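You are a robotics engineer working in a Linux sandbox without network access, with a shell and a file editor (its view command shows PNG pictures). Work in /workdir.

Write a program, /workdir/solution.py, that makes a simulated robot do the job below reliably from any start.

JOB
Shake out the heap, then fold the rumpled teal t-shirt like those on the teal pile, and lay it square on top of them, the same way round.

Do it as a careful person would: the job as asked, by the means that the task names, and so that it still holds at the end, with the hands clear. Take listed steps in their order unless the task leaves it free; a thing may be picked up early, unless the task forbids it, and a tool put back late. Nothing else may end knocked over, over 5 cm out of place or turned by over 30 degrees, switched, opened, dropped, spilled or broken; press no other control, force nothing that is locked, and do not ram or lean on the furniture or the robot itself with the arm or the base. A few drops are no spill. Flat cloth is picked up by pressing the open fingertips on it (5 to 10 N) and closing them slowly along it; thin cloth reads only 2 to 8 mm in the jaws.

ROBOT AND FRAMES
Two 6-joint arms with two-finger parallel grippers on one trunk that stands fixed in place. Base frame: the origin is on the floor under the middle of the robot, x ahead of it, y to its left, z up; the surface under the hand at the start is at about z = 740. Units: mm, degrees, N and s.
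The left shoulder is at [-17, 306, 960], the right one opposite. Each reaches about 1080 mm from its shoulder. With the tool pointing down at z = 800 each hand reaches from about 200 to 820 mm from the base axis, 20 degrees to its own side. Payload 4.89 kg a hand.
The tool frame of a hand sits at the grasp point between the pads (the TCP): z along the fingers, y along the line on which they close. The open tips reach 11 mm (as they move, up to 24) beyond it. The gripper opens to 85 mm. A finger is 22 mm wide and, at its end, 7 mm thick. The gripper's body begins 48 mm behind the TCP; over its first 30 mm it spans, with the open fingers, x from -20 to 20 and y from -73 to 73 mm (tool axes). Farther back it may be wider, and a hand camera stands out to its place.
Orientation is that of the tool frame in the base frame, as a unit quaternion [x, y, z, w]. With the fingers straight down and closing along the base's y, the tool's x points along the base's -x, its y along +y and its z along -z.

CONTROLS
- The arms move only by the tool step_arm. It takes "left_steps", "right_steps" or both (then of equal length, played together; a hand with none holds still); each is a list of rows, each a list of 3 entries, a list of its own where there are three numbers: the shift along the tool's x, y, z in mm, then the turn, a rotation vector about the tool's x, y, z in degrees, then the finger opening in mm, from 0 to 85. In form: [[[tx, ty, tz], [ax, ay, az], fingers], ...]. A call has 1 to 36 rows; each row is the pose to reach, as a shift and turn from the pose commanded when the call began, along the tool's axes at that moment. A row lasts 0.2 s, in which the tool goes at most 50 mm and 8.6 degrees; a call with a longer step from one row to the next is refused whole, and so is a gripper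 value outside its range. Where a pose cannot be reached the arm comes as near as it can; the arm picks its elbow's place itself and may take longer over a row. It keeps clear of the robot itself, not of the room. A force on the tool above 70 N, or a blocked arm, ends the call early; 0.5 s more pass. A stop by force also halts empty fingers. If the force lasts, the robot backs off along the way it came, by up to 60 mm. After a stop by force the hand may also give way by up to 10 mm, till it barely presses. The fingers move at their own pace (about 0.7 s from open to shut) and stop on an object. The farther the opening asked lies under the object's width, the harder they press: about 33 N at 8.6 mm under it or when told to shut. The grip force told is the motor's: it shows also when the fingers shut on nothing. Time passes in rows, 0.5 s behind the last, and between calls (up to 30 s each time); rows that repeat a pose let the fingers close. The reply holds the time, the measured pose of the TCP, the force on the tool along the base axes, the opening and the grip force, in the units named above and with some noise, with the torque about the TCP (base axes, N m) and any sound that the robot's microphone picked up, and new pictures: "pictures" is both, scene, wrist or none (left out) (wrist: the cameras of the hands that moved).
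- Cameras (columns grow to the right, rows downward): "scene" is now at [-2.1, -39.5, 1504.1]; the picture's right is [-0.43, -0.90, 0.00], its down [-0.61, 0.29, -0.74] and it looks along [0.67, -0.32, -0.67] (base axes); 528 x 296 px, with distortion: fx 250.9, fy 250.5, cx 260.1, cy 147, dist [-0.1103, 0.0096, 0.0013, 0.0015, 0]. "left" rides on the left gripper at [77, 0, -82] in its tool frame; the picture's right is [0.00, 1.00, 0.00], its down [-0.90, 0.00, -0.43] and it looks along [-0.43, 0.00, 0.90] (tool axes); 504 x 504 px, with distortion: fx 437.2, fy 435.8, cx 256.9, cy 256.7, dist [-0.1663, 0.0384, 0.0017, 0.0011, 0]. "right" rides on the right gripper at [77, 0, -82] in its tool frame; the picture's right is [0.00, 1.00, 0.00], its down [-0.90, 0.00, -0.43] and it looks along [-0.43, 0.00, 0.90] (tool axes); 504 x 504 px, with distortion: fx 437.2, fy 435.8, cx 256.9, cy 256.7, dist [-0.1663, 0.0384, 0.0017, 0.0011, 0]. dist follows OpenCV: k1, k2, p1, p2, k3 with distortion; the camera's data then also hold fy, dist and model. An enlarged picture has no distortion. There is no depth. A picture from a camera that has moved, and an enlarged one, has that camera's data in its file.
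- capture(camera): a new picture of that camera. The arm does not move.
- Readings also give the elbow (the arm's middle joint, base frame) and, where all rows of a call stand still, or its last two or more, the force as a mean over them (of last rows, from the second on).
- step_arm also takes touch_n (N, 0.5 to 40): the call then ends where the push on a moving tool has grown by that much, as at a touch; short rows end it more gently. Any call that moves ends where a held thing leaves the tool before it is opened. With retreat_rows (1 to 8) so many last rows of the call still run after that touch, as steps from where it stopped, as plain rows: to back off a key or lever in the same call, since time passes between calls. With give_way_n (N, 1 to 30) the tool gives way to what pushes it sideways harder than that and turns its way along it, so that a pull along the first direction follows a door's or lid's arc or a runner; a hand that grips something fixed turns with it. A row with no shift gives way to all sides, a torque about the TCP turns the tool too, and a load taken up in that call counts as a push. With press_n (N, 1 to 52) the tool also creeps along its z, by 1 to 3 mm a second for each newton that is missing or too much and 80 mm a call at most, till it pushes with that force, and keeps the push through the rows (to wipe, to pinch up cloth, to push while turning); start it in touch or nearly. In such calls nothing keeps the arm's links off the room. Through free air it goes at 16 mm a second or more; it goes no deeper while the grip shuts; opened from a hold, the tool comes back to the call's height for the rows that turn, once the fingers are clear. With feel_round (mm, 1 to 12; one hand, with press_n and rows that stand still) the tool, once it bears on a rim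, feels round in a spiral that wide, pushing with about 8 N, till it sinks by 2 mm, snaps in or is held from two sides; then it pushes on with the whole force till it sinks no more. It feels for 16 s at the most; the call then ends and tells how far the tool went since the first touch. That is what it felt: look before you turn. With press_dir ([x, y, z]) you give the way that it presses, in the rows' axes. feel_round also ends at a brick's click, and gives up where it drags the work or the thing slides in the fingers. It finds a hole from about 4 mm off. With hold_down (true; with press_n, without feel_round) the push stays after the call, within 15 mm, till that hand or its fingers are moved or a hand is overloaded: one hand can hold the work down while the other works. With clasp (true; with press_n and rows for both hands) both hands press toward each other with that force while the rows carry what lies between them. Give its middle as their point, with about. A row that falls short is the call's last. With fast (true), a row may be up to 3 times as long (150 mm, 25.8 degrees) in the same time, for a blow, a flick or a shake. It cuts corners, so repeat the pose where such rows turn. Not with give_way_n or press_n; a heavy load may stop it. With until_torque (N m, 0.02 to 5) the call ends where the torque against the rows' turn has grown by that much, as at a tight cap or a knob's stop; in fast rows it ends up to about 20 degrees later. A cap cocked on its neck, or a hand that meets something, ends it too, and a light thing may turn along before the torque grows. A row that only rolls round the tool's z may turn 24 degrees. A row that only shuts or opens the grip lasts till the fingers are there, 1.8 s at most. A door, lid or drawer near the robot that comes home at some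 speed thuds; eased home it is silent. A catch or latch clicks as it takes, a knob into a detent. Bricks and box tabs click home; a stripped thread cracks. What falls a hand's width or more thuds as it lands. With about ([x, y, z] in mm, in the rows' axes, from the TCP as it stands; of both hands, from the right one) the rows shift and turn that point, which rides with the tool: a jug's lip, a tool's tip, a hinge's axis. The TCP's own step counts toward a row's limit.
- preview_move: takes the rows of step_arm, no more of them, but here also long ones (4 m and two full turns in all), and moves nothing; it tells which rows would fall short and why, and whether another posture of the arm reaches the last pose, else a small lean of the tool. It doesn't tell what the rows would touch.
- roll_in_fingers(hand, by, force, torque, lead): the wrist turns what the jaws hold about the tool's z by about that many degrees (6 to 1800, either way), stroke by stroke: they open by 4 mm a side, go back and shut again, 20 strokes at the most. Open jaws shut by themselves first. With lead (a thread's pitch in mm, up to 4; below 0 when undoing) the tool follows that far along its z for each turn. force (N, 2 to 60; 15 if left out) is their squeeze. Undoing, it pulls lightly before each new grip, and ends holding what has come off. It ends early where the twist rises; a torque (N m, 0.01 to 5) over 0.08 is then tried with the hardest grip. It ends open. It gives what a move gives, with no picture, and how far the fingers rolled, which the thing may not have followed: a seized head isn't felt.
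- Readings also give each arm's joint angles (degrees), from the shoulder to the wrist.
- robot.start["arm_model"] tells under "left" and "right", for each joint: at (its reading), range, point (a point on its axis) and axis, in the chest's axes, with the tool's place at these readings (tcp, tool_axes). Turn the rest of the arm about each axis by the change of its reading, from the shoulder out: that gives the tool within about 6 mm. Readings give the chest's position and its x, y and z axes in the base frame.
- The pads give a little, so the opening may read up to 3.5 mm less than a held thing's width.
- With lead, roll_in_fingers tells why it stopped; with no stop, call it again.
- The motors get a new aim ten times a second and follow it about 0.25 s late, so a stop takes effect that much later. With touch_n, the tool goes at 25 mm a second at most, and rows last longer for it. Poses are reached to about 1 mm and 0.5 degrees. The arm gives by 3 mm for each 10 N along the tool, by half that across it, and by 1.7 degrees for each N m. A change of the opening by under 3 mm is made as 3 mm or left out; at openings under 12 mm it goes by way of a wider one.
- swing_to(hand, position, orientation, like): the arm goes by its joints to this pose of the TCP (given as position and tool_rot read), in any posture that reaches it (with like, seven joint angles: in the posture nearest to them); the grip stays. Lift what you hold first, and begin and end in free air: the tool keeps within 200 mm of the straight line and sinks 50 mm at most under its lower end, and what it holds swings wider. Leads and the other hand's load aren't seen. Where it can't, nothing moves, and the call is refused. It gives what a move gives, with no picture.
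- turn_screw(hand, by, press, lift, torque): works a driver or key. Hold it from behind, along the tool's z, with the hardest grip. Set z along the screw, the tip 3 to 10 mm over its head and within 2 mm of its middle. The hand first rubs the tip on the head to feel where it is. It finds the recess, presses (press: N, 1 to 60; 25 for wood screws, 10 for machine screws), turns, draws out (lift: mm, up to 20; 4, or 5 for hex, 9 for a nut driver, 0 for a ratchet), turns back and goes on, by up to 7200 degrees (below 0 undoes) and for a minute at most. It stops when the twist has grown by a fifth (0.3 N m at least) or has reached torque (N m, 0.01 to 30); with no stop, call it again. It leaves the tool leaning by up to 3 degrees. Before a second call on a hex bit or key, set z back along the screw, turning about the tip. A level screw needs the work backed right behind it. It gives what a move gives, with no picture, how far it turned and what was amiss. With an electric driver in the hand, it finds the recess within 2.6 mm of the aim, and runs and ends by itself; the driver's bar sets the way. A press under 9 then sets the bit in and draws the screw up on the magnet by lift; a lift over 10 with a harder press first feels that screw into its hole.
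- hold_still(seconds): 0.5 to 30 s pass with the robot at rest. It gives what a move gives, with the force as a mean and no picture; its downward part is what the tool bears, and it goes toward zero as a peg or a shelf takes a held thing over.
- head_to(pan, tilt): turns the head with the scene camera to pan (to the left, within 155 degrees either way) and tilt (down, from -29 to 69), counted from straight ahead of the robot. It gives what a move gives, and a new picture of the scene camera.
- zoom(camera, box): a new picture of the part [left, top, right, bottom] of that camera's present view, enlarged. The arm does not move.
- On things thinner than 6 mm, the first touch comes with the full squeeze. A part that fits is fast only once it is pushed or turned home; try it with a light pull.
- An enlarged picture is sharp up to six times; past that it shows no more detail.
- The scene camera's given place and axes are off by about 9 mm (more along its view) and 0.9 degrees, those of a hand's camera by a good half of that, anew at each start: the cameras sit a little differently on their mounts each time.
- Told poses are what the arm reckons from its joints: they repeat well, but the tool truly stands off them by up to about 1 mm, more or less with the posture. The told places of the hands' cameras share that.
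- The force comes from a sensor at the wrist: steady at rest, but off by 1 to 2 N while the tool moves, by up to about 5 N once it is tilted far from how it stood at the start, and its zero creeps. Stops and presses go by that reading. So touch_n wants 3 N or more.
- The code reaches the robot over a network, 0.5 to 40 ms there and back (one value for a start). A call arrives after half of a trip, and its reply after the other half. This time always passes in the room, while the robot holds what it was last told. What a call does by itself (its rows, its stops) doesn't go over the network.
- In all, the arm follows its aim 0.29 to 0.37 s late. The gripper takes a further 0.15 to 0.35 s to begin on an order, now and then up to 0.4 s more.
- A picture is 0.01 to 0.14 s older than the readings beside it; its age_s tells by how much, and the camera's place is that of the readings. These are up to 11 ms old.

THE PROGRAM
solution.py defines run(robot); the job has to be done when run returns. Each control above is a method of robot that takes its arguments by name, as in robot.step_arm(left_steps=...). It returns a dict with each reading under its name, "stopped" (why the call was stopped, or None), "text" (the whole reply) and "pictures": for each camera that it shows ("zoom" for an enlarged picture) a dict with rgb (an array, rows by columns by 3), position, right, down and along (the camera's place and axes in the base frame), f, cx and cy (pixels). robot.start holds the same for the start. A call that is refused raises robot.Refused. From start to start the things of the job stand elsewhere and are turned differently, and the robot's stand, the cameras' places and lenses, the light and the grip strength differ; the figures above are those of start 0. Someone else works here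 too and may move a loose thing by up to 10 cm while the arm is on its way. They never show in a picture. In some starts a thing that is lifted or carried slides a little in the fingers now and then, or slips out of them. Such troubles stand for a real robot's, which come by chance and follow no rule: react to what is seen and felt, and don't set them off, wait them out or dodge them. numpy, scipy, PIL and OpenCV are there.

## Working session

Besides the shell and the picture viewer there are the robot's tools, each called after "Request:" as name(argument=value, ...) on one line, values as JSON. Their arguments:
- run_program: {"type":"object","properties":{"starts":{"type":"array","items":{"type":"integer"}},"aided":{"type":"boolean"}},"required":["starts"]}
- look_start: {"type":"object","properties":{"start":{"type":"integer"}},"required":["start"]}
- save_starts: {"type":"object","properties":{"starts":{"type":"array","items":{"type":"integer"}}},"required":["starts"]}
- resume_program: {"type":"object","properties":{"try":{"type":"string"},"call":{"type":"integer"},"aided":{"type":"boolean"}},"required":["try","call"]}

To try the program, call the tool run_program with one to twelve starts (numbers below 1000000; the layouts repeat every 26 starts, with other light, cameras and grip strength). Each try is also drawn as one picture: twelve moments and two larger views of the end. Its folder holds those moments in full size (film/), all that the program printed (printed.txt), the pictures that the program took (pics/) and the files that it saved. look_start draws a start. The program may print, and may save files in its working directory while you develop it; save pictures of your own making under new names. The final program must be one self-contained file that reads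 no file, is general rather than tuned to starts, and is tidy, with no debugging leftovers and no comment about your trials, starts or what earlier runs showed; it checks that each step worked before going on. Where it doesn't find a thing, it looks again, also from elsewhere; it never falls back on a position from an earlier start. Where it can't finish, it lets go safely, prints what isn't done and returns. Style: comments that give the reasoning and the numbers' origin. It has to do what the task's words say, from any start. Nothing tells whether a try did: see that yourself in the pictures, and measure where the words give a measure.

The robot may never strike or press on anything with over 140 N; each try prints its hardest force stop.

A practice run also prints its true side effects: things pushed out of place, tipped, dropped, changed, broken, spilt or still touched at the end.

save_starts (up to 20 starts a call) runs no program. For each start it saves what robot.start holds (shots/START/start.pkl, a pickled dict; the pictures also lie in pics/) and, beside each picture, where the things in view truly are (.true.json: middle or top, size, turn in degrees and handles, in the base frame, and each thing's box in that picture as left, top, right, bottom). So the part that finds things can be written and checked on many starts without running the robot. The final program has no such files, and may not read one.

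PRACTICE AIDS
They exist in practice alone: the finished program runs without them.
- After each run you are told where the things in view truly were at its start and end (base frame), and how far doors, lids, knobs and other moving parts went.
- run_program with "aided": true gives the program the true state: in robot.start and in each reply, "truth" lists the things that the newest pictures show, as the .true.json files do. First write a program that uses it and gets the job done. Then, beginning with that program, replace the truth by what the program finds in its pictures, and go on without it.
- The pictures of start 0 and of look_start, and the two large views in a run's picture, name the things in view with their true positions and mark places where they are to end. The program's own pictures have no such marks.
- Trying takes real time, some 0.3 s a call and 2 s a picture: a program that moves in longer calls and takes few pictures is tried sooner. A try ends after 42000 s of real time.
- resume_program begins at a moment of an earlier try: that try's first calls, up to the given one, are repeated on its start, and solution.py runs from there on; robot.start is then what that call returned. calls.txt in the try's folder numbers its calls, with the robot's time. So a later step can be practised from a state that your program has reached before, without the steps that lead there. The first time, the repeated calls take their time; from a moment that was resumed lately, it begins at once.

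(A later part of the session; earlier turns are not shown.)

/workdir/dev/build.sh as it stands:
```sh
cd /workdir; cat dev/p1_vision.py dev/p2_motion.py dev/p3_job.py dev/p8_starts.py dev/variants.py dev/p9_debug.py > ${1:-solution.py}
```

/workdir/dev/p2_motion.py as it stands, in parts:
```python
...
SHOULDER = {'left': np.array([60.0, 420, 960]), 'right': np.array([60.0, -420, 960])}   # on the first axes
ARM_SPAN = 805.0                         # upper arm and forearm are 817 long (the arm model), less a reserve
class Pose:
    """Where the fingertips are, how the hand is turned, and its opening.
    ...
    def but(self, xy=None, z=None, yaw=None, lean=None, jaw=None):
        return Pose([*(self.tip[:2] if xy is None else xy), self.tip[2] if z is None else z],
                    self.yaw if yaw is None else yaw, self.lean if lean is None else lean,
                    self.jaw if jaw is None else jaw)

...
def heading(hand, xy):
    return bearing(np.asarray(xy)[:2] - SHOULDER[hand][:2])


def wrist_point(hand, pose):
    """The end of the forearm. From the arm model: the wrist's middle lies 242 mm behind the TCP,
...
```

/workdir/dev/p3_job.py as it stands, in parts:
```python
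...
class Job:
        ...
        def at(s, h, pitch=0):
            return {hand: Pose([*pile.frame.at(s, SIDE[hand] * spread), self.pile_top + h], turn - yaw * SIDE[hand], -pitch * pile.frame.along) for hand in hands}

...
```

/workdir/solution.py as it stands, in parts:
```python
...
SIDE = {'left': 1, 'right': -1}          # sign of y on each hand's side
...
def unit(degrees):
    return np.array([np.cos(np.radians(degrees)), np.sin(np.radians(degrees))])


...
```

```bash
cd /workdir; cat dev/p2_motion.py
```

```text
# ------------------------------------------------------------------------------------ moving

TIP = 24.0                               # nearly shut, the fingers end this far beyond the TCP
SHOULDER = {'left': np.array([60.0, 420, 960]), 'right': np.array([60.0, -420, 960])}   # on the first axes
ARM_SPAN = 805.0                         # upper arm and forearm are 817 long (the arm model), less a reserve


class Pose:
    """Where the fingertips are, how the hand is turned, and its opening.

    yaw is the way that the hand's camera faces (the fingers close across it); lean is the level
    way in which the fingers point, as long as they are degrees off the vertical. A pose is one
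    vector, so that poses can be blended without the wrist taking a short cut over its limit.
    """

    def __init__(self, tip, yaw, lean=(0, 0), jaw=0):
        self.v = np.array([*tip, yaw, *lean, jaw], float)
        self.tip, self.lean = self.v[:3], self.v[4:6]
        self.yaw, self.jaw = self.v[3], self.v[6]

    def but(self, xy=None, z=None, yaw=None, lean=None, jaw=None):
        return Pose([*(self.tip[:2] if xy is None else xy), self.tip[2] if z is None else z],
                    self.yaw if yaw is None else yaw, self.lean if lean is None else lean,
                    self.jaw if jaw is None else jaw)

    def raised(self, by):
        return self.but(z=self.tip[2] + by)

    def toward(self, other, part):
        v = self.v + part * (other.v - self.v)
        return Pose(v[:3], v[3], v[4:6], other.jaw)

    def rot(self):
        return (Rot.from_rotvec([self.lean[1], -self.lean[0], 0], degrees=True)
                * Rot.from_euler('z', self.yaw, degrees=True) * Rot.from_quat([0, 1, 0, 0]))

    def tcp(self):
        return self.tip - TIP * self.rot().apply(UP)


def heading(hand, xy):
    return bearing(np.asarray(xy)[:2] - SHOULDER[hand][:2])


def wrist_point(hand, pose):
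    """The end of the forearm. From the arm model: the wrist's middle lies 242 mm behind the TCP,
    134 mm inward of the arm's plane and 100 mm beyond the forearm's end."""
    along = pose.rot().apply(UP)
    middle = pose.tcp() - 242 * along - SHOULDER[hand]
    turn = bearing(middle) + SIDE[hand] * np.degrees(np.arcsin(min(1, 134 / np.hypot(*middle[:2]))))
    normal = np.r_[leftward(unit(turn)), 0]
    link = np.cross(along, normal)
    end = middle - 100 * link / np.linalg.norm(link)
    return SHOULDER[hand] + end - normal * (end @ normal)


def in_reach(hand, pose):
    """True if the arm gets there with its wrist (60 mm in radius) and hand (up to 70) clear of the walls."""
    end = wrist_point(hand, pose)
    middle = pose.tcp() - 242 * pose.rot().apply(UP)
    camera = pose.tcp() + pose.rot().apply([77, 0, -82])
    return (np.linalg.norm(end - SHOULDER[hand]) < ARM_SPAN and np.hypot(*(middle - SHOULDER[hand])[:2]) > 255
            and abs(pose.yaw - heading(hand, end)) < 165 and end[1] < TABLE_AREA[3] - 65
            and max(middle[0] + 65, pose.tip[0] + 50, camera[0] + 30) < TABLE_AREA[1]
            and max(middle[1] + 65, pose.tip[1] + 50, camera[1] + 30) < TABLE_AREA[3])


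class Arms:
    """Moves the hands through poses given in the base frame."""

    def __init__(self, robot):
        self.robot = robot
        self.reply = robot.start
        self.pose = {}
        for hand in HANDS:
            opening = self.reply[hand + '_opening']
            self.pose[hand] = self.measured(hand, heading(hand, self.reply[hand + '_position']),
                                            min(opening, 85) if opening > 15 else 0)

    def measured(self, hand, near_yaw, jaw):
        rot = Rot.from_quat(self.reply[hand + '_tool_rot'])
        along = rot.apply(UP)
        lean = np.degrees(np.arccos(np.clip(-along[2], -1, 1))) * unit(bearing(along))
        yaw = bearing((Rot.from_rotvec([-lean[1], lean[0], 0], degrees=True) * rot).apply([-1, 0, 0]))
        return Pose(self.reply[hand + '_position'] + TIP * along, near_yaw + wrap(yaw - near_yaw), lean, jaw)

    def opening(self, hand):
        return self.reply[hand + '_opening']

    def play(self, rows, look=False, **options):
        """Runs one pose a row for each hand given. Raises Setback if they don't get there."""
        count = len(next(iter(rows.values())))
        for first in range(0, count, 36):
            call = dict(options)
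            for hand, poses in rows.items():
                back, tcp = self.pose[hand].rot().inv(), self.pose[hand].tcp()
                call[hand + '_steps'] = [[back.apply(p.tcp() - tcp).tolist(), (back * p.rot()).as_rotvec(degrees=True).tolist(),
                                          float(p.jaw)] for p in poses[first:first + 36]]
            if look and first + 36 >= count:
                call['pictures'] = 'wrist'
            self.reply = self.robot.step_arm(**call)
            short = False
            for hand, poses in rows.items():
                aim = poses[first:first + 36][-1]
                jaw = self.pose[hand].jaw if self.reply['stopped'] else aim.jaw
                got = self.measured(hand, aim.yaw, jaw)
                off = np.linalg.norm(got.tip - aim.tip)
                if 'press_n' in options:             # the aim now lies deeper: 3 mm for 10 N
                    self.pose[hand] = aim.but(z=got.tip[2] - 0.3 * max(0, self.reply[hand + '_ft_force'][2]))
                else:
                    self.pose[hand] = got if self.reply['stopped'] or off > 12 else aim
                    short |= off > 12
            if self.reply['stopped'] and 'touch_n' in options:
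                return
            if self.reply['stopped'] or short:
                raise Setback(self.reply['stopped'] or 'an arm fell short')

    def move(self, paths, stride=47.0, look=False, **options):
        """Goes through each hand's poses in straight lines, the hands in step, stride mm a row at most."""
        paths = {hand: path if isinstance(path, list) else [path] for hand, path in paths.items()}
        rows, at = {hand: [] for hand in paths}, dict(self.pose)
        for goals in zip(*paths.values()):
            count = 1
            for hand, goal in zip(paths, goals):
                turn = abs(goal.yaw - at[hand].yaw), np.linalg.norm(goal.lean - at[hand].lean)
                count = max(count, np.linalg.norm(goal.tip - at[hand].tip) / stride, np.hypot(*turn) / 8)
            count = int(np.ceil(count))
            for hand, goal in zip(paths, goals):
                rows[hand] += [at[hand].toward(goal, (k + 1) / count) for k in range(count)]
                at[hand] = goal
        if look:                         # a picture may be 0.14 s old: be at rest by then
            for hand in paths:
                rows[hand].append(at[hand])
        self.play(rows, look, **options)
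```

```bash
cd /workdir; cat dev/p3_job.py
```

```text
# ------------------------------------------------------------------------------------ the job

SURVEY_HEIGHT = 325.0                    # of the tips: the cameras are then 430 up and together see the whole shirt
HOVER = 75.0                             # of the tips, for a close look before a pinch
PINCH_JAW = 24.0                         # gathers one small ridge, and leaves only a small pucker
PINCH_INSET = 13.0                       # from a right-angled corner: both open fingertips stand on cloth
PINCH_FORCE = 6.0
HEM_LINE = 765.0                         # x of the hem when laid out: as far as both hands reach well


class Job:
    def __init__(self, robot):
        self.robot = robot
        self.arms = Arms(robot)
        self.table = TABLE
        self.mount = {hand: np.zeros(6) for hand in HANDS}
        self.clear_rows = {hand: 295 for hand in HANDS}
        self.fingertips = {}
        self.pile = None                 # an Oblong
        self.pile_top = None
        self.lane = 150.0                # y of the middle of the shirt when laid out

    # ---- looking

    def hand_camera(self, hand):
        return Camera(self.arms.reply['pictures'][hand], self.mount[hand], self.clear_rows[hand])

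    def pile_block(self, margin):
        """The corners of the pile, widened by a margin."""
        pile = self.pile
        return np.array([[*pile.frame.at(s * (pile.length / 2 + margin), w * (pile.width / 2 + margin)), z]
                         for s in (-1, 1) for w in (-1, 1) for z in (self.table, self.pile_top + 3)])

    def over(self, xy, yaw, ahead, z):
        """The pose at height z from which xy lies so far ahead of the camera, which rides 77 mm behind the tips."""
        return Pose([*(xy - (ahead - 77) * unit(yaw)), z], yaw, jaw=PINCH_JAW)

    def scene_shapes(self, z, hide=None):
        pic = self.robot.zoom(camera='scene', box=[70, 50, 470, 275])['pictures']['zoom']
        return shapes([Camera(pic)], (TABLE_AREA[0], TABLE_AREA[1] + 100, *TABLE_AREA[2:]), z, hide)

    def stand_clear(self, look=False):
        """Both hands high and to the sides, where neither arm hides the table from the head."""
        self.arms.move({'left': Pose([450, 300, 1050], 0, jaw=85), 'right': Pose([450, -400, 1100], 0, jaw=85)}, look=look)

    def get_ready(self):
        self.robot.head_to(pan=0, tilt=50)
        for x in (450, 520, 600):        # the fingertips show best before the bare table
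            self.arms.move({'left': Pose([x, 250, 1020], 0, jaw=85), 'right': Pose([x, -560, 1020], 0, jaw=85)}, look=True)
            for hand in set(HANDS) - set(self.fingertips):
                found = see_fingertips(self.arms.reply['pictures'][hand])
                fit = found and least_squares(mount_misfit, np.zeros(6), args=(found[0],))
                if fit and fit.cost < 15:
                    self.fingertips[hand], self.clear_rows[hand] = found
                    self.mount[hand] = fit.x
            if len(self.fingertips) == 2:
                break

    def find_pile(self):
        """Finds the pile from the head, then measures it with the right hand's camera.

        Its print, seen from several sides, also gives its height and the last of the cameras' errors.
        """
        self.stand_clear()
        rough_top = self.table + 50      # a board and two folded shirts; only a first guess
        printed = [s for s in self.scene_shapes(rough_top) if len(s.print) > 300]
        if not printed:
            raise Setback('the pile is not in sight')
        pile = max(printed, key=lambda s: s.area / np.prod(cv2.minAreaRect(s.outline.astype(np.float32))[1]))
        mark = pile.print.mean(axis=0)
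        views = []
        for hand, yaw, ahead, height in (('right', 0, 115, 295), ('right', 90, 60, 295), ('right', 90, 170, 295), ('left', -65, 150, 230)):
            pose = self.over(mark, yaw, ahead, rough_top + height)
            if hand == 'left':
                self.arms.move({'right': Pose([430, -680, 1050], 60, jaw=PINCH_JAW), 'left': Pose([420, 50, 1020], yaw, jaw=PINCH_JAW)})
            if in_reach(hand, pose):
                self.arms.move({hand: pose}, look=True)
                views.append((hand, self.arms.reply['pictures'][hand]))
        self.arms.move({'left': Pose([450, 100, 1000], -45, jaw=PINCH_JAW)})
        self.pile_top = self.calibrate(views, mark, rough_top)
        self.measure_pile([Camera(pic, self.mount[hand], self.clear_rows[hand]) for hand, pic in views if hand == 'right'], mark)

    def calibrate(self, views, mark, z):
        """Fits both mounts and the print's place to all views of the print; returns its height."""
        cams = [Camera(pic, self.mount[hand], self.clear_rows[hand]) for hand, pic in views]
        x, y = mark.astype(int)
        patch = top_view(cams[:1], (x - 45, x + 46, y - 45, y + 46), z)[0]
        sights = []
        for cam, (hand, pic) in zip(cams, views):
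            match = cv2.matchTemplate(top_view([cam], (x - 75, x + 76, y - 75, y + 76), z)[0], patch, cv2.TM_CCOEFF_NORMED)
            _, quality, _, shift = cv2.minMaxLoc(cv2.resize(match, None, fx=5, fy=5, interpolation=cv2.INTER_CUBIC))
            if quality > 0.6:
                q = (np.r_[(np.array(shift) - 2) / 5 - 30 + [x, y], z] - cam.place) @ cam.axes
                sights.append((hand, pic, q[:2] / q[2]))
        if len(sights) < 3:
            raise Setback('the print on the pile could not be followed from view to view')

        def misfit(v):
            mounts = dict(zip(HANDS, v[:12].reshape(2, 6)))
            parts = [mount_misfit(mounts[h], self.fingertips[h]) if h in self.fingertips else mounts[h] / MOUNT_PLAY for h in HANDS]
            for hand, pic, slopes in sights:
                cam = Camera(pic, mounts[hand])
                q = (v[12:] - cam.place) @ cam.axes
                parts.append((q[:2] / q[2] - slopes) / PIXEL)
            return np.concatenate(parts)

        fit = least_squares(misfit, np.r_[self.mount['left'], self.mount['right'], x, y, z])
        note('calibrate', len(sights), fit.cost, fit.x.round(1))
        if fit.cost > 25:
            raise Setback('the views of the pile disagree')
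        self.mount = dict(zip(HANDS, fit.x[:12].reshape(2, 6)))
        return fit.x[14]

    def measure_pile(self, cams, near):
        found = [s for s in shapes(cams, around(near, 220), self.pile_top - 8) if s.whole and len(s.print) > 300]
        if not found:
            raise Setback('the pile is not wholly in view')
        shape = min(found, key=lambda s: np.linalg.norm(s.middle - near))
        box = cv2.boxPoints(cv2.minAreaRect(shape.outline.astype(np.float32)))
        pile = Oblong(shape, max(box[1] - box[0], box[2] - box[1], key=np.linalg.norm).astype(float))
        # The line of text, wider than the emblem above it, is on the side away from the collar.
        s, w = pile.frame.of(shape.print).T
        middle = (s.min() + s.max()) / 2
        if np.std(w[s > middle]) > np.std(w[s < middle]):
            pile = Oblong(shape, -pile.frame.along)
        self.pile = pile
        note('pile', pile, self.pile_top, 'print', pile.frame.of(shape.print).mean(axis=0), np.percentile(pile.frame.of(shape.print), [1, 99], axis=0).ravel())
        # The right sleeve is to lie 25 mm clear of the pile, the left hand to keep off the wall.
        self.lane = float(np.clip(self.pile_block(25)[:, 1].max() + CUFF_SPAN / 2, 140, 180))

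    def shirt_in(self, cams, near, half=330, z=3):
        found = shapes(cams, around(near, half), self.table + z, self.pile_block(8))
        return found[0] if found else None

    def survey_poses(self, xy):
        return {hand: self.over(xy, -90 * SIDE[hand], 240, self.table + SURVEY_HEIGHT) for hand in HANDS}

    def survey(self, xy, z=3):
        """The shirt about xy, each half seen from above by one hand."""
        self.arms.move(self.survey_poses(xy), look=True)
        shape = self.shirt_in([self.hand_camera(hand) for hand in HANDS], xy, z=z)
        debug_view(self, shape, xy)
        if shape is None or not shape.whole:
            raise Setback('the shirt is not where it was laid')
        return shape

    # ---- taking hold and letting go

    def pinch_pose(self, hand, xy, yaw, z=0.0, either_way=True):
        """The pose that sets both fingertips down at xy, leaning no more than the arm's reach asks."""
        yaws = [heading(hand, xy) + wrap(y - heading(hand, xy)) for y in ((yaw, yaw + 180) if either_way else (yaw,))]
        for tilt in range(0, 37, 4):
            for y in yaws:
                for lean in (tilt, -tilt):
                    # A leaning finger, 22 mm wide, stands on the edge that is nearer the wrist.
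                    pose = Pose([*(xy + np.clip(lean / 2, -5, 5) * unit(y)), self.table + z + 11 * np.sin(np.radians(tilt))],
                                y, lean * unit(y), PINCH_JAW)
                    if in_reach(hand, pose) and in_reach(hand, pose.raised(HOVER)):
                        return pose
        return None

    def corner_pose(self, hand, corner, yaw=None):
        xy = corner['place'] + PINCH_INSET * unit(corner['inward'])
        return self.pinch_pose(hand, xy, corner['inward'] if yaw is None else yaw)

    def take_corners(self, corners, yaws=None, cruise=0.0):
        """Pinches up a corner with each hand given; returns where the corners were at a close look."""
        yaws = yaws or {}
        poses = {hand: self.corner_pose(hand, corner, yaws.get(hand)) for hand, corner in corners.items()}
        if None in poses.values():
            raise Setback('a corner is out of reach')
        self.arms.move({hand: [pose.raised(max(cruise, HOVER)), pose.raised(HOVER)] for hand, pose in poses.items()}, look=True)
        corners = dict(corners)
        for hand, corner in corners.items():
            near = [c for s in shapes([self.hand_camera(hand)], around(corner['place'], 70), self.table + 3, self.pile_block(8), 400)
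                    for c in s.corners(150)
                    if np.linalg.norm(c['place'] - corner['place']) < 22 and abs(wrap(c['inward'] - corner['inward'])) < 50]
            if not near:
                note('no corner for', hand)
                continue
            found = min(near, key=lambda c: np.linalg.norm(c['place'] - corner['place']))
            note('corner', hand, corner['place'].round(), (found['place'] - corner['place']).round(1))
            corners[hand] = dict(corner, place=found['place'])
            poses[hand] = poses[hand].but(xy=poses[hand].tip[:2] + found['place'] - corner['place'])
        self.pinch(poses, 2)
        return corners

    def pinch(self, poses, thickness, jaw=PINCH_JAW):
        """Sets the open fingertips on cloth of that thickness, presses, and shuts them along it."""
        arms = self.arms
        arms.move({hand: [pose.but(jaw=jaw).raised(thickness + 14), pose.but(jaw=jaw).raised(thickness + 1)] for hand, pose in poses.items()})
        arms.play({hand: [arms.pose[hand]] * 3 + [arms.pose[hand].but(jaw=0)] for hand in poses}, press_n=PINCH_FORCE)
        state(self, 'pinched')
        self.check_hold(poses)

    def check_hold(self, hands):
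        for hand in hands:
            if self.arms.opening(hand) < 0.5:        # one ply reads 0.7 mm, empty jaws 0
                raise Setback('the %s hand holds no cloth' % hand)

    def let_go(self, hands, jaw=PINCH_JAW):
        """Opens, gives the fingers 0.8 s to do so, and lifts them out."""
        pose = self.arms.pose
        self.arms.move({hand: [pose[hand].but(jaw=jaw), pose[hand].but(jaw=jaw).raised(15), pose[hand].but(jaw=jaw).raised(60)] for hand in hands})

    # ---- shaking out

    def look_at_heap(self):
        self.stand_clear()
        found = self.scene_shapes(self.table + 25, self.pile_block(25))
        if not found:
            raise Setback('the shirt is not in sight')
        xy = found[0].middle
        self.arms.move({'right': self.over(xy, 0, 105, self.table + 345), 'left': Pose([480, 60, 950], -55, jaw=PINCH_JAW)}, look=True)
        shape = self.shirt_in([self.hand_camera('right')], xy)
        debug_view(self, shape, xy)
        if shape is None:
            raise Setback('the shirt is not where the head saw it')
        return shape

    def choose_corners(self, shape):
        """Two sharp corners on opposite sides: cuffs or hem corners rather than the round ends of folds."""
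        best = None
        corners = shape.corners()
        for a in corners:
            for b in corners:
                gap = a['place'] - b['place']
                if gap[1] < 0 or np.linalg.norm(gap) < 130:
                    continue
                worth = (np.linalg.norm(gap) + abs(wrap(a['inward'] - b['inward'])) / 2
                         - 4 * sum(max(0, c['tip'] - 124) for c in (a, b)))
                if best is None or worth > best[0]:
                    best = worth, {'left': a, 'right': b}
        if best is None:
            raise Setback('no two corners show')
        return best[1]

    def pair(self, x, z, span, lane=None):
        """Both hands upright and span apart across the lane, cameras outward."""
        lane = self.lane if lane is None else lane
        return {hand: Pose([x, lane + SIDE[hand] * span / 2, self.table + z], -90 * SIDE[hand]) for hand in HANDS}

    def follow(self, stages, **options):
        self.arms.move({hand: [stage[hand] for stage in stages] for hand in stages[0]}, **options)
        self.check_hold(stages[0])

    def shake_out(self, shape):
        arms = self.arms
        self.take_corners(self.choose_corners(shape), cruise=130)
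        span = np.linalg.norm(arms.pose['left'].tip - arms.pose['right'].tip)
        rise = {hand: arms.pose[hand].but(xy=arms.pose[hand].tip[:2] + [-30, 70], z=self.table + 130) for hand in HANDS}
        lane = 145.0
        self.follow([rise, self.pair(560, 440, V.get('span0', 440), lane)])
        self.follow([self.pair(560, 440, 560, lane)], stride=10, touch_n=3)
        span = arms.pose['left'].tip[1] - arms.pose['right'].tip[1] - 14
        state(self, 'taut')
        beats = [self.pair(560 + dx, 440 + dz, span, lane) for dx, dz in ((0, 0), (-55, 35), (45, -35), (-55, 35), (45, -35), (0, 0), (0, 0))]
        arms.play({hand: [beat[hand] for beat in beats] for hand in HANDS}, fast=True)
        self.follow([self.pair(x, z, span, lane) for x, z in ((390, 400), (410, 320), (700, 40), (740, 8))])
        self.let_go(HANDS)
        return self.survey(np.array([590, lane]))

    def lay_out(self, hem):
        arms = self.arms
        corners = dict(zip(HANDS, sorted(hem, key=lambda c: -c['place'][1])))
        self.take_corners(corners)
        span = SHIRT_WIDTH - np.sqrt(2) * PINCH_INSET + V.get('hemspan', 0)
        yaw = V.get('hemyaw', 45)
        def pair(x, z):
            return {hand: pose.but(yaw=-yaw * SIDE[hand]) for hand, pose in self.pair(x, z, span).items()}
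        self.follow([pair(390, 470)])
        debug_scene(self)
        path = V.get('hempath', ((290, 470), (300, 420), (690, 50), (750, 12), (HEM_LINE - 9, 5)))
        self.follow([pair(x, z) for x, z in path])
        self.let_go(HANDS)
        return self.survey(np.array([HEM_LINE - SHIRT_LENGTH / 2, self.lane]))

    # ---- folding

    def turn_over(self, targets, rise, lay_at, leans=None):
        """Carries what the hands hold in an arc to the targets and lets go there.

        The arc is lower than a half circle about the crease, so it does not drag what lies still.
        """
        start = dict(self.arms.pose)
        stages = []
        for angle in np.radians(np.linspace(0, 180, 9)[1:]):
            part = (1 - np.cos(angle)) / 2
            stage = {}
            for hand, xy in targets.items():
                end = start[hand].but(xy=xy, z=self.table + lay_at[hand], lean=None if leans is None else leans[hand])
                half = np.linalg.norm(xy - start[hand].tip[:2]) / 2
                stage[hand] = start[hand].toward(end, part).raised(rise * half * np.sin(angle))
            stages.append(stage)
        self.follow(stages, stride=35)
        state(self, 'turned')
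        self.let_go(targets)

    def fold_side(self, frame, hem, cuff, crease):
        """Folds the side with these two corners in about the line w = crease."""
        # The arm on that side takes the near corner; the other reaches across for the far one.
        near = 'left' if hem['place'][1] > frame.origin[1] else 'right'
        far = 'right' if near == 'left' else 'left'
        inward = -90.0 * SIDE[near]
        cuff = dict(cuff, inward=inward + np.clip(wrap(cuff['inward'] - inward), -25, 25))
        self.take_corners({near: cuff, far: hem}, {far: hem['inward'] + 180, near: V.get('cuffyaw', 90) / 90 * cuff['inward']})
        targets = {}
        for hand in HANDS:
            s, w = frame.of(self.arms.pose[hand].tip[:2])
            targets[hand] = frame.at(s, 2 * crease - w)
        leans = {far: self.arms.pose[far].lean, near: [0, SIDE[near] * V.get('cufflean', 0)]}
        self.turn_over(targets, V.get('rise', 0.8), {far: 10, near: 14}, leans)

    def fold_sides(self, spread):
        frame, half = spread.frame, self.pile.width / 2 + V.get('dw', -6)
        middle = frame.at(spread.length / 2, 0)
        self.fold_side(frame, spread.hem[1], spread.cuff[1], half)
        shape = self.survey(middle)
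        p = frame.of(shape.outline)
        edge = line_fit(p[(p[:, 0] > 30) & (p[:, 0] < spread.length - 50) & (p[:, 1] > 30)])
        hem = min(shape.corners(140), key=lambda c: np.linalg.norm(c['place'] - spread.hem[-1]['place']))
        cuff = outermost(shape, frame, -1)
        note('first fold: wanted', half, 'got', np.polyval(edge, [0, 200, 400]), 'max', p[:, 1].max(), 'other side moved', frame.of(hem['place']) - frame.of(spread.hem[-1]['place']), frame.of(cuff['place']) - frame.of(spread.cuff[-1]['place']))
        self.fold_side(frame, hem, cuff, -half)
        strip = Oblong(self.survey(middle, 6), frame.along)
        note('strip', strip, frame.of(strip.frame.origin))
        return strip

    def take_edge(self, oblong, sign, spread, inset, thickness, jaw, yaw=90, hands=HANDS):
        """Pinches the end of an oblong (+1: the collar end) with both hands, spread mm to either side."""
        frame = oblong.frame
        turn = wrap(2 * bearing(frame.along)) / 2
        poses = {}
        for hand in hands:
            w = SIDE[hand] * spread * np.sign(frame.across[1])
            xy = frame.at(oblong.end(sign, w) - sign * inset, w)
            poses[hand] = Pose([*xy, self.table], turn - yaw * SIDE[hand], jaw=jaw)
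        self.arms.move({hand: pose.raised(HOVER) for hand, pose in poses.items()}, look=True)
        self.pinch(poses, thickness, jaw)

    def fold_half(self, strip):
        frame, sign = strip.frame, V.get('half', -1)
        self.take_edge(strip, sign, 64, V.get('hinset', 22), 5, V.get('hjaw', 30))
        crease = strip.length / 2 - self.pile.length + V.get('dl', 0)
        targets = {}
        for hand in HANDS:
            s, w = frame.of(self.arms.pose[hand].tip[:2])
            targets[hand] = frame.at(2 * crease - s, w)
        self.turn_over(targets, V.get('rise2', 0.8), {hand: 20 for hand in HANDS})
        packet = Oblong(self.survey(frame.at(crease - sign * 110, 0), 10), -sign * frame.along)
        note('packet', packet, 'fold edge wanted', crease, 'got', frame.of(packet.frame.at(packet.end(-1, 0), 0)))
        return packet

    def put_on_pile(self, packet):
        arms, pile = self.arms, self.pile
        mode, spread, inset = V.get('mode', 'fold'), V.get('spread', 62), V.get('inset', 15)
        hands = V.get('hands', HANDS)
        sign = -1 if mode == 'fold' else 1
        yaw = V.get('pyaw', 90)
        self.take_edge(packet, sign, spread, inset, V.get('pthick', 12), V.get('pjaw', 36), yaw, hands)
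        start = dict(arms.pose)
        length = pile.length - V.get('plen', 10) if mode != 'strip' else 400
        turn = bearing(pile.frame.along)

        def at(s, h, pitch=0):
            return {hand: Pose([*pile.frame.at(s, SIDE[hand] * spread), self.pile_top + h], turn - yaw * SIDE[hand], -pitch * pile.frame.along) for hand in hands}

        lift = {hand: start[hand].but(xy=start[hand].tip[:2] + sign * packet.frame.along * -60, z=self.table + length + 25) for hand in hands}
        if len(hands) == 1:
            arms.move({'right': Pose([430, -680, 1050], 60, jaw=PINCH_JAW)})
        self.follow([lift])
        state(self, 'lifted'); debug_scene(self)
        far = pile.length / 2
        pitch = V.get('pitch', 20)
        if mode == 'fold':
            self.follow([at(far + 35, length + 15)])
            debug_scene(self)
            stages = [at(far + 35, length - 25)]
            for a in (75, 60, 45, 30, 15):
                r = length - 25 * a / 75
                stages.append(at(far - r * np.cos(np.radians(a)), r * np.sin(np.radians(a)), pitch * min(1, (90 - a) / 50)))
            stages.append(at(far - length, V.get('ph', 12), pitch))
        elif mode == 'collar':
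            self.follow([at(-far - 15, length + 25, 10)])
            debug_scene(self)
            stages = [at(-far - 15, length - 20, 10)]
            for a in (75, 60, 45, 30, 15):
                r = length - 20 * a / 75
                stages.append(at(-far + r * np.cos(np.radians(a)), r * np.sin(np.radians(a))))
            stages.append(at(far - 18 - inset, V.get('ph', 12)))
        else:
            self.follow([at(far + 10, length + 10)])
            debug_scene(self)
            stages = [at(far + 10, length - 40), at(-far + 10, 190, 10), at(-far + 60, 150, 10), at(20, 90), at(far - 18 - inset, 14)]
        self.follow(stages, stride=35)
        state(self, 'laid'); debug_scene(self)
        self.let_go(hands)
        arms.move({'left': Pose([450, 50, 1000], -60, jaw=PINCH_JAW), 'right': self.over(pile.frame.origin, 90, 115, self.pile_top + 300)}, look=True)
        state(self, 'end'); debug_scene(self)
        found = shapes([self.hand_camera('right')], around(pile.frame.origin, 220), self.pile_top)
        debug_view(self, found[0], pile.frame.origin, ['right'], self.pile_top + 10)
        note('stack', Oblong(found[0], pile.frame.along))

    def do(self):
        self.get_ready()
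        self.find_pile()
        shape = self.shake_out(self.look_at_heap())
        for attempt in range(2):
            state(self, 'laid')
            hem = find_hem(shape)
            if not hem:
                raise Setback('no hem')
            shape = self.lay_out(hem)
            state(self, 'laid out')
            hem = find_hem(shape)
            if not hem:
                raise Setback('no hem')
            spread = Spread(shape, hem)
            note('spread', spread)
            break
        strip = self.fold_sides(spread)
        state(self, 'strip')
        packet = strip if V.get('mode') == 'strip' else self.fold_half(strip)
        state(self, 'packet')
        self.put_on_pile(packet)
```

```bash
cd /workdir; cat dev/variants.py dev/p9_debug.py; head -c 600 dev/p8_starts.py; cat dev/mock.py
```

```text
P2 = ((290, 470), (290, 360), (450, 150), (600, 60), (750, 12), (756, 5))
P3 = ((260, 470), (260, 425), (640, 60), (740, 15), (756, 5))
VARIANTS = {
 0: dict(half=-1),
 1: dict(half=1, dl=-4, hinset=18),
 2: dict(half=-1, inset=5, pjaw=44, cufflean=30, hempath=P3),
 3: dict(half=1, dl=-4, hinset=18, inset=5, pjaw=44, cuffyaw=0, hempath=P3),
 6: dict(half=-1, pyaw=0, spread=80, inset=14, pjaw=40, cuffyaw=0, rise=0.95),
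 8: dict(half=1, dl=-4, hinset=18, pyaw=0, spread=80, inset=14, pjaw=40, rise=0.65, hemyaw=90),
 9: dict(half=-1, hands=('left',), spread=0, pitch=0, pjaw=44, inset=12, hemyaw=90, hemspan=-10),
 10: dict(half=1, dl=-4, hinset=18, hands=('left',), spread=0, pitch=0, pjaw=44, inset=22, cufflean=30, hemspan=8),
 11: dict(half=1, dl=-4, hinset=18, mode='collar', inset=25, pjaw=50, plen=35, hempath=P2),
 13: dict(half=-1, mode='fold', inset=28, pjaw=44, dl=10, hempath=P3, rise=0.65),
 14: dict(mode='strip', inset=18, pjaw=30, pthick=5, spread=64, cuffyaw=0, rise=0.8),
 15: dict(half=1, dl=-4, hinset=18, mode='collar', inset=35, pjaw=44, plen=45, pyaw=0, spread=80, hempath=P3, hemspan=8),
}


import time, pickle, traceback
T0 = time.time()
V = {}
LOG = []
np.set_printoptions(precision=1, suppress=True, linewidth=200)
def note(*a):
    print(*[round(float(x), 1) if isinstance(x, (float, np.floating)) else x for x in a])
def truth_of(r):
    for t in r.get('truth', []):
        if t['name'] == 'teal t-shirt': return t
def state(job, tag):
    r = job.arms.reply
    print('[%s] real %d t %.0f' % (tag, time.time() - T0, r['t']), *['%s z%.1f F%.1f o%.1f g%.0f' % (h[0].upper(), r[h + '_position'][2], r[h + '_ft_force'][2], r[h + '_opening'], r[h + '_grasp_force']) for h in HANDS])
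    t = truth_of(r)
    if t and tag in ('laid out', 'strip', 'packet', 'end'): print('    truth', {k: (np.array(v, int).tolist() if k in ('own_corners', 'corners', 'neck', 'centre') else v) for k, v in t.items() if k not in ('name', 'box')})
NV = [0]
def debug_view(job, shape, xy, hands=None, z=None):
    NV[0] += 1
    cams = [job.hand_camera(h) for h in (hands or HANDS) if h in job.arms.reply['pictures']]
    xs = np.arange(xy[0] + 270, xy[0] - 270, -1.); ys = np.arange(xy[1] + 290, xy[1] - 290, -1.)
    Y, X = np.meshgrid(ys, xs); G = np.dstack([X, Y, np.full_like(X, z or job.table + 3)])
    im = np.zeros(G.shape, np.uint8); best = np.zeros(X.shape)
    for c in cams:
        u, v = c.pixels(G); st = 1 / np.linalg.norm(G - c.place, axis=2)
        use = (u > 0) & (u < 503) & (v > 0) & (v < c.rows) & (st > best)
        im[use] = cv2.remap(c.rgb, u, v, cv2.INTER_LINEAR)[use]; best[use] = st[use]
    im = cv2.convertScaleAbs(im[:, :, ::-1], alpha=1.4)
    if shape is not None:
        for p in shape.outline[::4]:
            cv2.circle(im, (int(round(ys[0] - p[1])), int(round(xs[0] - p[0]))), 0, (0, 255, 255))
        pickle.dump((shape.outline, shape.print, shape.whole), open('shape%02d.pkl' % NV[0], 'wb'))
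    cv2.imwrite('top%02d.png' % NV[0], im)
def debug_scene(job):
    NV[0] += 1
    p = np.mean([job.arms.pose[h].tip for h in V.get('hands', HANDS)], axis=0); p[2] = max(800, p[2] - 130)
    c = Camera(dict(position=[-4, 0, 1492], right=[0, -1, 0], down=[-.766, 0, -.643], along=[.643, 0, -.766], f=251, cx=260, cy=147, rgb=np.zeros((296, 528, 3)), dist=[-.11, .01, 0, 0, 0]))
    u, v = [float(x) for x in c.pixels(p)]
    u = np.clip(u, 110, 418); v = np.clip(v, 62, 234)
    r = job.robot.zoom(camera='scene', box=[int(u - 110), int(v - 62), int(u + 110), int(v + 62)])
    cv2.imwrite('side%02d.png' % NV[0], r['pictures']['zoom']['rgb'][:, :, ::-1])
def start_no(robot):
    return STARTS.get(tuple(robot.start['head pan, tilt']))
def run(robot):
    k = start_no(robot); V.update(VARIANTS.get(k, {})); print('start', k, V)
    job = Job(robot)
    try:
        job.do()
    except Exception:
        print(traceback.format_exc()[-700:]); state(job, 'end')
    for _ in range(40): print(' ' * 100)
STARTS = {(-25.3, 42.4): 0, (-19.9, 46.5): 1, (-33.0, 44.7): 2, (-30.6, 43.5): 3, (-31.3, 42.5): 4, (-31.2, 46.5): 5, (-21.0, 42.5): 6, (-33.2, 42.6): 7, (-24.2, 41.9): 8, (-24.8, 42.2): 9, (-22.0, 41.6): 10, (-25.8, 42.4): 11, (-27.3, 42.2): 12, (-25.2, 42.8): 13, (-28.6, 43.5): 14, (-28.4, 41.5): 15, (-32.0, 42.2): 16, (-28.6, 43.3): 17, (-20.9, 42.1): 18, (-32.2, 42.8): 19, (-32.9, 43.4): 20, (-24.7, 43.7): 21, (-31.1, 44.8): 22, (-29.9, 42.4): 23, (-27.0, 43.4): 24, (-30.1, 42.4): 25, (-22.8, 42.7): 26, (-22.9, 44.0): 27}
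"""Kinematic stand-in for the robot with a scripted flat shirt: only to catch coding errors."""
import sys,os,pickle,json,numpy as np,cv2,importlib.util
from scipy.spatial.transform import Rotation as Rot
sp=importlib.util.spec_from_file_location('sol',sys.argv[1]); S=importlib.util.module_from_spec(sp); sp.loader.exec_module(S)
class Refused(Exception): pass
half=[(0,160),(255,160),(250,205),(325,240),(385,130),(408,60),(428,50)]
FLAT=np.array(half+[(s,-w) for s,w in half[::-1]],float)
HEAP=np.array([(36,-123),(101,-70),(85,-50),(100,-20),(110,20),(90,55),(42,77),(-60,106),(-72,75),(-95,64),(-85,40),(-100,10),(-72,-30),(-55,-80),(-27,-98),(5,-92)],float)
class Robot:
    Refused=Refused
    def __init__(s,k):
        s.start=pickle.load(open(f'/workdir/shots/{k}/start.pkl','rb')); s.t=0; s.n=0
        T=json.load(open(f'/workdir/shots/{k}/pics/000_scene.true.json'))['things']
        s.pile=T[1]; c=np.array(T[0]['centre'][:2]); th=S.bearing(np.array(T[0]['neck'][:2])-c)+22
        s.poly=c+HEAP@Rot.from_euler('z',th,degrees=True).as_matrix()[:2,:2].T
        s.p={h:np.array(s.start[h+'_position']) for h in S.HANDS}; s.r={h:Rot.from_quat(s.start[h+'_tool_rot']) for h in S.HANDS}; s.j={h:85 for h in S.HANDS}
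        s.stage=0
        s.fing={h:s.start['pictures'][h]['rgb'] for h in S.HANDS}
    def render(s,c,hand=None):
        H,W=(504,504) if hand else (296,528)
        im=np.full((H,W,3),(135,130,132),np.uint8); cam=S.Camera(dict(c,rgb=im))
        def fill(P,z,col):
            P=np.concatenate([np.linspace(a,b,30) for a,b in zip(P,np.roll(P,-1,0))]); u,v=cam.pixels(np.c_[P,np.full(len(P),z)]); ok=u!=-9
            if ok.sum()>3: cv2.fillPoly(im,[(np.c_[u,v][ok]*16).astype(np.int32)],col,cv2.LINE_AA,4)
        if s.poly is not None: fill(s.poly,743,(40,105,110))
        f=S.Frame(s.pile['centre'][:2],S.unit(s.pile['yaw']+90))
        fill(np.array([f.at(*q) for q in [(-114,-94),(88,-94),(114,-50),(114,50),(88,94),(-114,94)]]),788,(40,105,110))
        for q in ([(-62,-55),(-50,-55),(-50,55),(-62,55)],[(-20,-10),(40,-35),(40,35),(-20,10)]): fill(np.array([f.at(*x) for x in q]),788,(200,195,170))
        if hand:
            for x in ([(60,335),(88,335),(100,385),(50,503),(0,503),(0,420)],[(454,335),(426,335),(414,385),(464,503),(503,503),(503,420)]): cv2.fillPoly(im,[np.array(x)],(20,20,20))
        return dict(c,rgb=im)
    def hcam(s,h):
        r=s.r[h]; return s.render(dict(position=s.p[h]+r.apply([77,0,-82]),right=r.apply([0,1,0]),down=r.apply([-.903,0,-.43]),along=r.apply([-.43,0,.903]),f=437.2,fy=435.8,cx=256.9,cy=256.7,dist=[-.1663,.0384,.0017,.0011,0]),h)
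    def rep(s,pics={}):
        d=dict(t=s.t,stopped=None,text='',pictures=pics)
        for h in S.HANDS: d.update({h+'_position':s.p[h].tolist(),h+'_tool_rot':s.r[h].as_quat().tolist(),h+'_opening':max(2,s.j[h]),h+'_ft_force':[0,0,0],h+'_grasp_force':30})
        return d
    def head_to(s,pan,tilt): return s.rep()
    def hold_still(s,seconds): return s.rep()
    def preview_move(s,**k): return dict(text='every row is in reach',stopped=None)
    def capture(s,camera): return s.rep({camera:s.hcam(camera) if camera!='scene' else s.zoom('scene',[0,0,528,296])['pictures']['zoom']})
    def zoom(s,camera,box):
        k=528/(box[2]-box[0])*.95
        return s.rep({'zoom':s.render(dict(position=[-4,0,1492],right=[0,-1,0],down=[-.766,0,-.643],along=[.643,0,-.766],f=251*k,cx=264+(260-(box[0]+box[2])/2)*k,cy=148+(147-(box[1]+box[3])/2)*k))})
    def release(s):
        s.stage+=1; y=(s.p['left'][1]+s.p['right'][1])/2
        if s.stage==1: s.poly=np.array([(465,y+160),(465,y-160),(690,y-160),(700,y-205),(745,y-255),(750,y-160),(750,y+160),(745,y+255),(700,y+205),(690,y+160)])
        if s.stage==2: s.y=y; s.poly=np.c_[765-FLAT[:,0],y+FLAT[:,1]]
        if s.stage==3: s.poly[:,1]=np.maximum(s.poly[:,1],s.y-94)
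        if s.stage==4: s.poly[:,1]=np.minimum(s.poly[:,1],s.y+94)
        if s.stage==5: s.poly=np.array([(0,94),(0,-94),(225,-94),(225,94)])+[340 if s.p['left'][0]<550 else 565,s.y]
        if s.stage==6: s.poly=None
    def step_arm(s,pictures=None,fast=False,touch_n=None,press_n=None,**k):
        rel=False; st=None
        for h in S.HANDS:
            rows=k.get(h+'_steps')
            if not rows: continue
            assert len(rows)<=36; json.dumps(rows)
            if touch_n and len(rows)>3: rows=rows[:len(rows)*2//3]; st='force changed by as much as was asked'
            p0,r0=s.p[h],s.r[h]
            for t,a,j in rows:
                p,r=p0+r0.apply(t),r0*Rot.from_rotvec(a,degrees=True); m=3 if fast else 1
                assert np.linalg.norm(p-s.p[h])<=50*m and np.degrees((s.r[h].inv()*r).magnitude())<=8.6*m and 0<=j<=85,(h,np.linalg.norm(p-s.p[h]),np.degrees((s.r[h].inv()*r).magnitude()))
                rel|=s.j[h]==0 and j>0; s.p[h],s.r[h],s.j[h]=p,r,j
                z=r.apply([0,0,1]); lean=np.degrees(np.arccos(np.clip(-z[2],-1,1)))*S.unit(S.bearing(z)); P=S.Pose(p+24*z,0,lean)
                e=S.wrist_point(h,P)
                if np.linalg.norm(e-S.SHOULDER[h])>815 or e[1]>528: print('   MOCK reach/wall',h,p.round(),np.linalg.norm(e-S.SHOULDER[h]).round(),e.round())
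            n=len(rows)
        s.t+=.2*n+.5
        if rel: s.release()
        r=s.rep({h:s.hcam(h) for h in S.HANDS if pictures and k.get(h+'_steps')}); r['stopped']=st
        return r
os.makedirs('/tmp/mock',exist_ok=True); os.chdir('/tmp/mock')
for k in sys.argv[2:]:
    getattr(S,'V',{}).clear(); getattr(S,'NV',[0])[0]=0; S.run(Robot(int(k)))
```

```bash
cd /workdir; bash dev/build.sh; time python3 dev/mock.py solution.py 0 1 2 3 6 8 9 10 11 13 14 15 2>&1 | grep -v '^ *$' | grep -E 'start|MOCK|Trace|Error|Setback|\[end' | cut -c1-170 | uniq | head -90
```

```text
start 0 {'half': -1}
[end] real 1 t 107 L z1024.0 F0.0 o24.0 g30 R z1113.6 F0.0 o24.0 g30
start 1 {'half': 1, 'dl': -4, 'hinset': 18}
   MOCK reach/wall left [ 586. -263. 1047.] 820.0 [ 605.  -97. 1289.]
[end] real 2 t 108 L z1024.0 F0.0 o24.0 g30 R z1113.9 F0.0 o24.0 g30
start 2 {'half': -1, 'inset': 5, 'pjaw': 44, 'cufflean': 30, 'hempath': ((260, 470), (260, 425), (640, 60), (740, 15), (756, 5))}
[end] real 4 t 107 L z1024.0 F0.0 o24.0 g30 R z1113.9 F0.0 o24.0 g30
start 3 {'half': 1, 'dl': -4, 'hinset': 18, 'inset': 5, 'pjaw': 44, 'cuffyaw': 0, 'hempath': ((260, 470), (260, 425), (640, 60), (740, 15), (756, 5))}
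   MOCK reach/wall left [ 573. -270. 1048.] 819.0 [ 596. -104. 1290.]
[end] real 5 t 110 L z1024.0 F0.0 o24.0 g30 R z1113.8 F0.0 o24.0 g30
start 6 {'half': -1, 'pyaw': 0, 'spread': 80, 'inset': 14, 'pjaw': 40, 'cuffyaw': 0, 'rise': 0.95}
[end] real 6 t 110 L z1024.0 F0.0 o24.0 g30 R z1114.0 F0.0 o24.0 g30
start 8 {'half': 1, 'dl': -4, 'hinset': 18, 'pyaw': 0, 'spread': 80, 'inset': 14, 'pjaw': 40, 'rise': 0.65, 'hemyaw': 90}
   MOCK reach/wall left [ 574. -277. 1044.] 823.0 [ 597. -111. 1286.]
   MOCK reach/wall left [ 568. -322. 1047.] 855.0 [ 598. -158. 1289.]
   MOCK reach/wall left [ 568. -322. 1027.] 847.0 [ 598. -158. 1269.]
   MOCK reach/wall left [ 568. -322. 1007.] 840.0 [ 598. -158. 1249.]
   MOCK reach/wall left [ 541. -316. 1005.] 827.0 [ 581. -154. 1250.]
[end] real 8 t 111 L z1024.0 F0.0 o24.0 g30 R z1113.9 F0.0 o24.0 g30
start 9 {'half': -1, 'hands': ('left',), 'spread': 0, 'pitch': 0, 'pjaw': 44, 'inset': 12, 'hemyaw': 90, 'hemspan': -10}
   MOCK reach/wall left [ 561. -321. 1047.] 850.0 [ 592. -156. 1289.]
   MOCK reach/wall left [ 561. -321. 1027.] 843.0 [ 592. -156. 1269.]
   MOCK reach/wall left [ 561. -321. 1007.] 836.0 [ 592. -156. 1249.]
   MOCK reach/wall left [ 533. -317. 1005.] 817.0 [ 567. -153. 1247.]
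[end] real 10 t 110 L z1024.0 F0.0 o24.0 g30 R z1114.3 F0.0 o24.0 g30
start 10 {'half': 1, 'dl': -4, 'hinset': 18, 'hands': ('left',), 'spread': 0, 'pitch': 0, 'pjaw': 44, 'inset': 22, 'cufflean': 30, 'hemspan': 8}
   MOCK reach/wall left [ 581. -265. 1049.] 820.0 [ 601.  -99. 1291.]
[end] real 11 t 111 L z1024.0 F0.0 o24.0 g30 R z1113.9 F0.0 o24.0 g30
start 11 {'half': 1, 'dl': -4, 'hinset': 18, 'mode': 'collar', 'inset': 25, 'pjaw': 50, 'plen': 35, 'hempath': ((290, 470), (290, 360), (450, 150), (600, 60), (750, 12), 
[end] real 12 t 108 L z1024.0 F0.0 o24.0 g30 R z1113.6 F0.0 o24.0 g30
start 13 {'half': -1, 'mode': 'fold', 'inset': 28, 'pjaw': 44, 'dl': 10, 'hempath': ((260, 470), (260, 425), (640, 60), (740, 15), (756, 5)), 'rise': 0.65}
   MOCK reach/wall left [ 674. -246.  894.] 815.0 [ 680.  -79. 1136.]
[end] real 14 t 106 L z1024.0 F0.0 o24.0 g30 R z1114.0 F0.0 o24.0 g30
start 14 {'mode': 'strip', 'inset': 18, 'pjaw': 30, 'pthick': 5, 'spread': 64, 'cuffyaw': 0, 'rise': 0.8}
   MOCK reach/wall left [ 513. -216. 1223.] 838.0 [ 536.  -50. 1465.]
   MOCK reach/wall left [ 513. -216. 1198.] 824.0 [ 536.  -50. 1440.]
[end] real 15 t 100 L z1024.0 F0.0 o24.0 g30 R z1113.2 F0.0 o24.0 g30
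start 15 {'half': 1, 'dl': -4, 'hinset': 18, 'mode': 'collar', 'inset': 35, 'pjaw': 44, 'plen': 45, 'pyaw': 0, 'spread': 80, 'hempath': ((260, 470), (260, 425), (640, 60)
[end] real 17 t 110 L z1024.0 F0.0 o24.0 g30 R z1113.8 F0.0 o24.0 g30
real	0m17.669s
user	0m15.879s
sys	0m2.003s
```

```bash
cd /workdir; python3 - <<'E'
import re
p='dev/p2_motion.py'; s=open(p).read()
s=s.replace('''class Arms:
''','''def reaching(hand, pose):
    """The pose, with the fingers pointed away from the shoulder as far as the arm's length asks."""
    for tilt in range(0, 41, 2):
        leaned = pose.but(lean=pose.lean + tilt * unit(heading(hand, pose.tip)))
        if np.linalg.norm(wrist_point(hand, leaned) - SHOULDER[hand]) < ARM_SPAN:
            break
    return leaned


class Arms:
''')
open(p,'w').write(s)
p='dev/p3_job.py'; s=open(p).read()
s=s.replace("return {hand: Pose([*pile.frame.at(s, SIDE[hand] * spread), self.pile_top + h], turn - yaw * SIDE[hand], -pitch * pile.frame.along) for hand in hands}",
"return {hand: reaching(hand, Pose([*pile.frame.at(s, SIDE[hand] * spread), self.pile_top + h], turn - yaw * SIDE[hand], -pitch * pile.frame.along)) for hand in hands}")
open(p,'w').write(s)
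E
bash dev/build.sh; time python3 dev/mock.py solution.py 0 1 2 3 6 8 9 10 11 13 14 15 2>&1 | grep -v '^ *$' | grep -E 'start|MOCK|Trace|Error|Setback' | cut -c1-100 | uniq | head -90
```

```text
start 0 {'half': -1}
start 1 {'half': 1, 'dl': -4, 'hinset': 18}
start 2 {'half': -1, 'inset': 5, 'pjaw': 44, 'cufflean': 30, 'hempath': ((260, 470), (260, 425), (64
start 3 {'half': 1, 'dl': -4, 'hinset': 18, 'inset': 5, 'pjaw': 44, 'cuffyaw': 0, 'hempath': ((260, 
start 6 {'half': -1, 'pyaw': 0, 'spread': 80, 'inset': 14, 'pjaw': 40, 'cuffyaw': 0, 'rise': 0.95}
start 8 {'half': 1, 'dl': -4, 'hinset': 18, 'pyaw': 0, 'spread': 80, 'inset': 14, 'pjaw': 40, 'rise'
start 9 {'half': -1, 'hands': ('left',), 'spread': 0, 'pitch': 0, 'pjaw': 44, 'inset': 12, 'hemyaw':
start 10 {'half': 1, 'dl': -4, 'hinset': 18, 'hands': ('left',), 'spread': 0, 'pitch': 0, 'pjaw': 44
start 11 {'half': 1, 'dl': -4, 'hinset': 18, 'mode': 'collar', 'inset': 25, 'pjaw': 50, 'plen': 35, 
start 13 {'half': -1, 'mode': 'fold', 'inset': 28, 'pjaw': 44, 'dl': 10, 'hempath': ((260, 470), (26
   MOCK reach/wall left [ 674. -246.  894.] 815.0 [ 680.  -79. 1136.]
start 14 {'mode': 'strip', 'inset': 18, 'pjaw': 30, 'pthick': 5, 'spread': 64, 'cuffyaw': 0, 'rise':
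start 15 {'half': 1, 'dl': -4, 'hinset': 18, 'mode': 'collar', 'inset': 35, 'pjaw': 44, 'plen': 45, 
real	0m17.440s
user	0m16.631s
sys	0m1.642s
```

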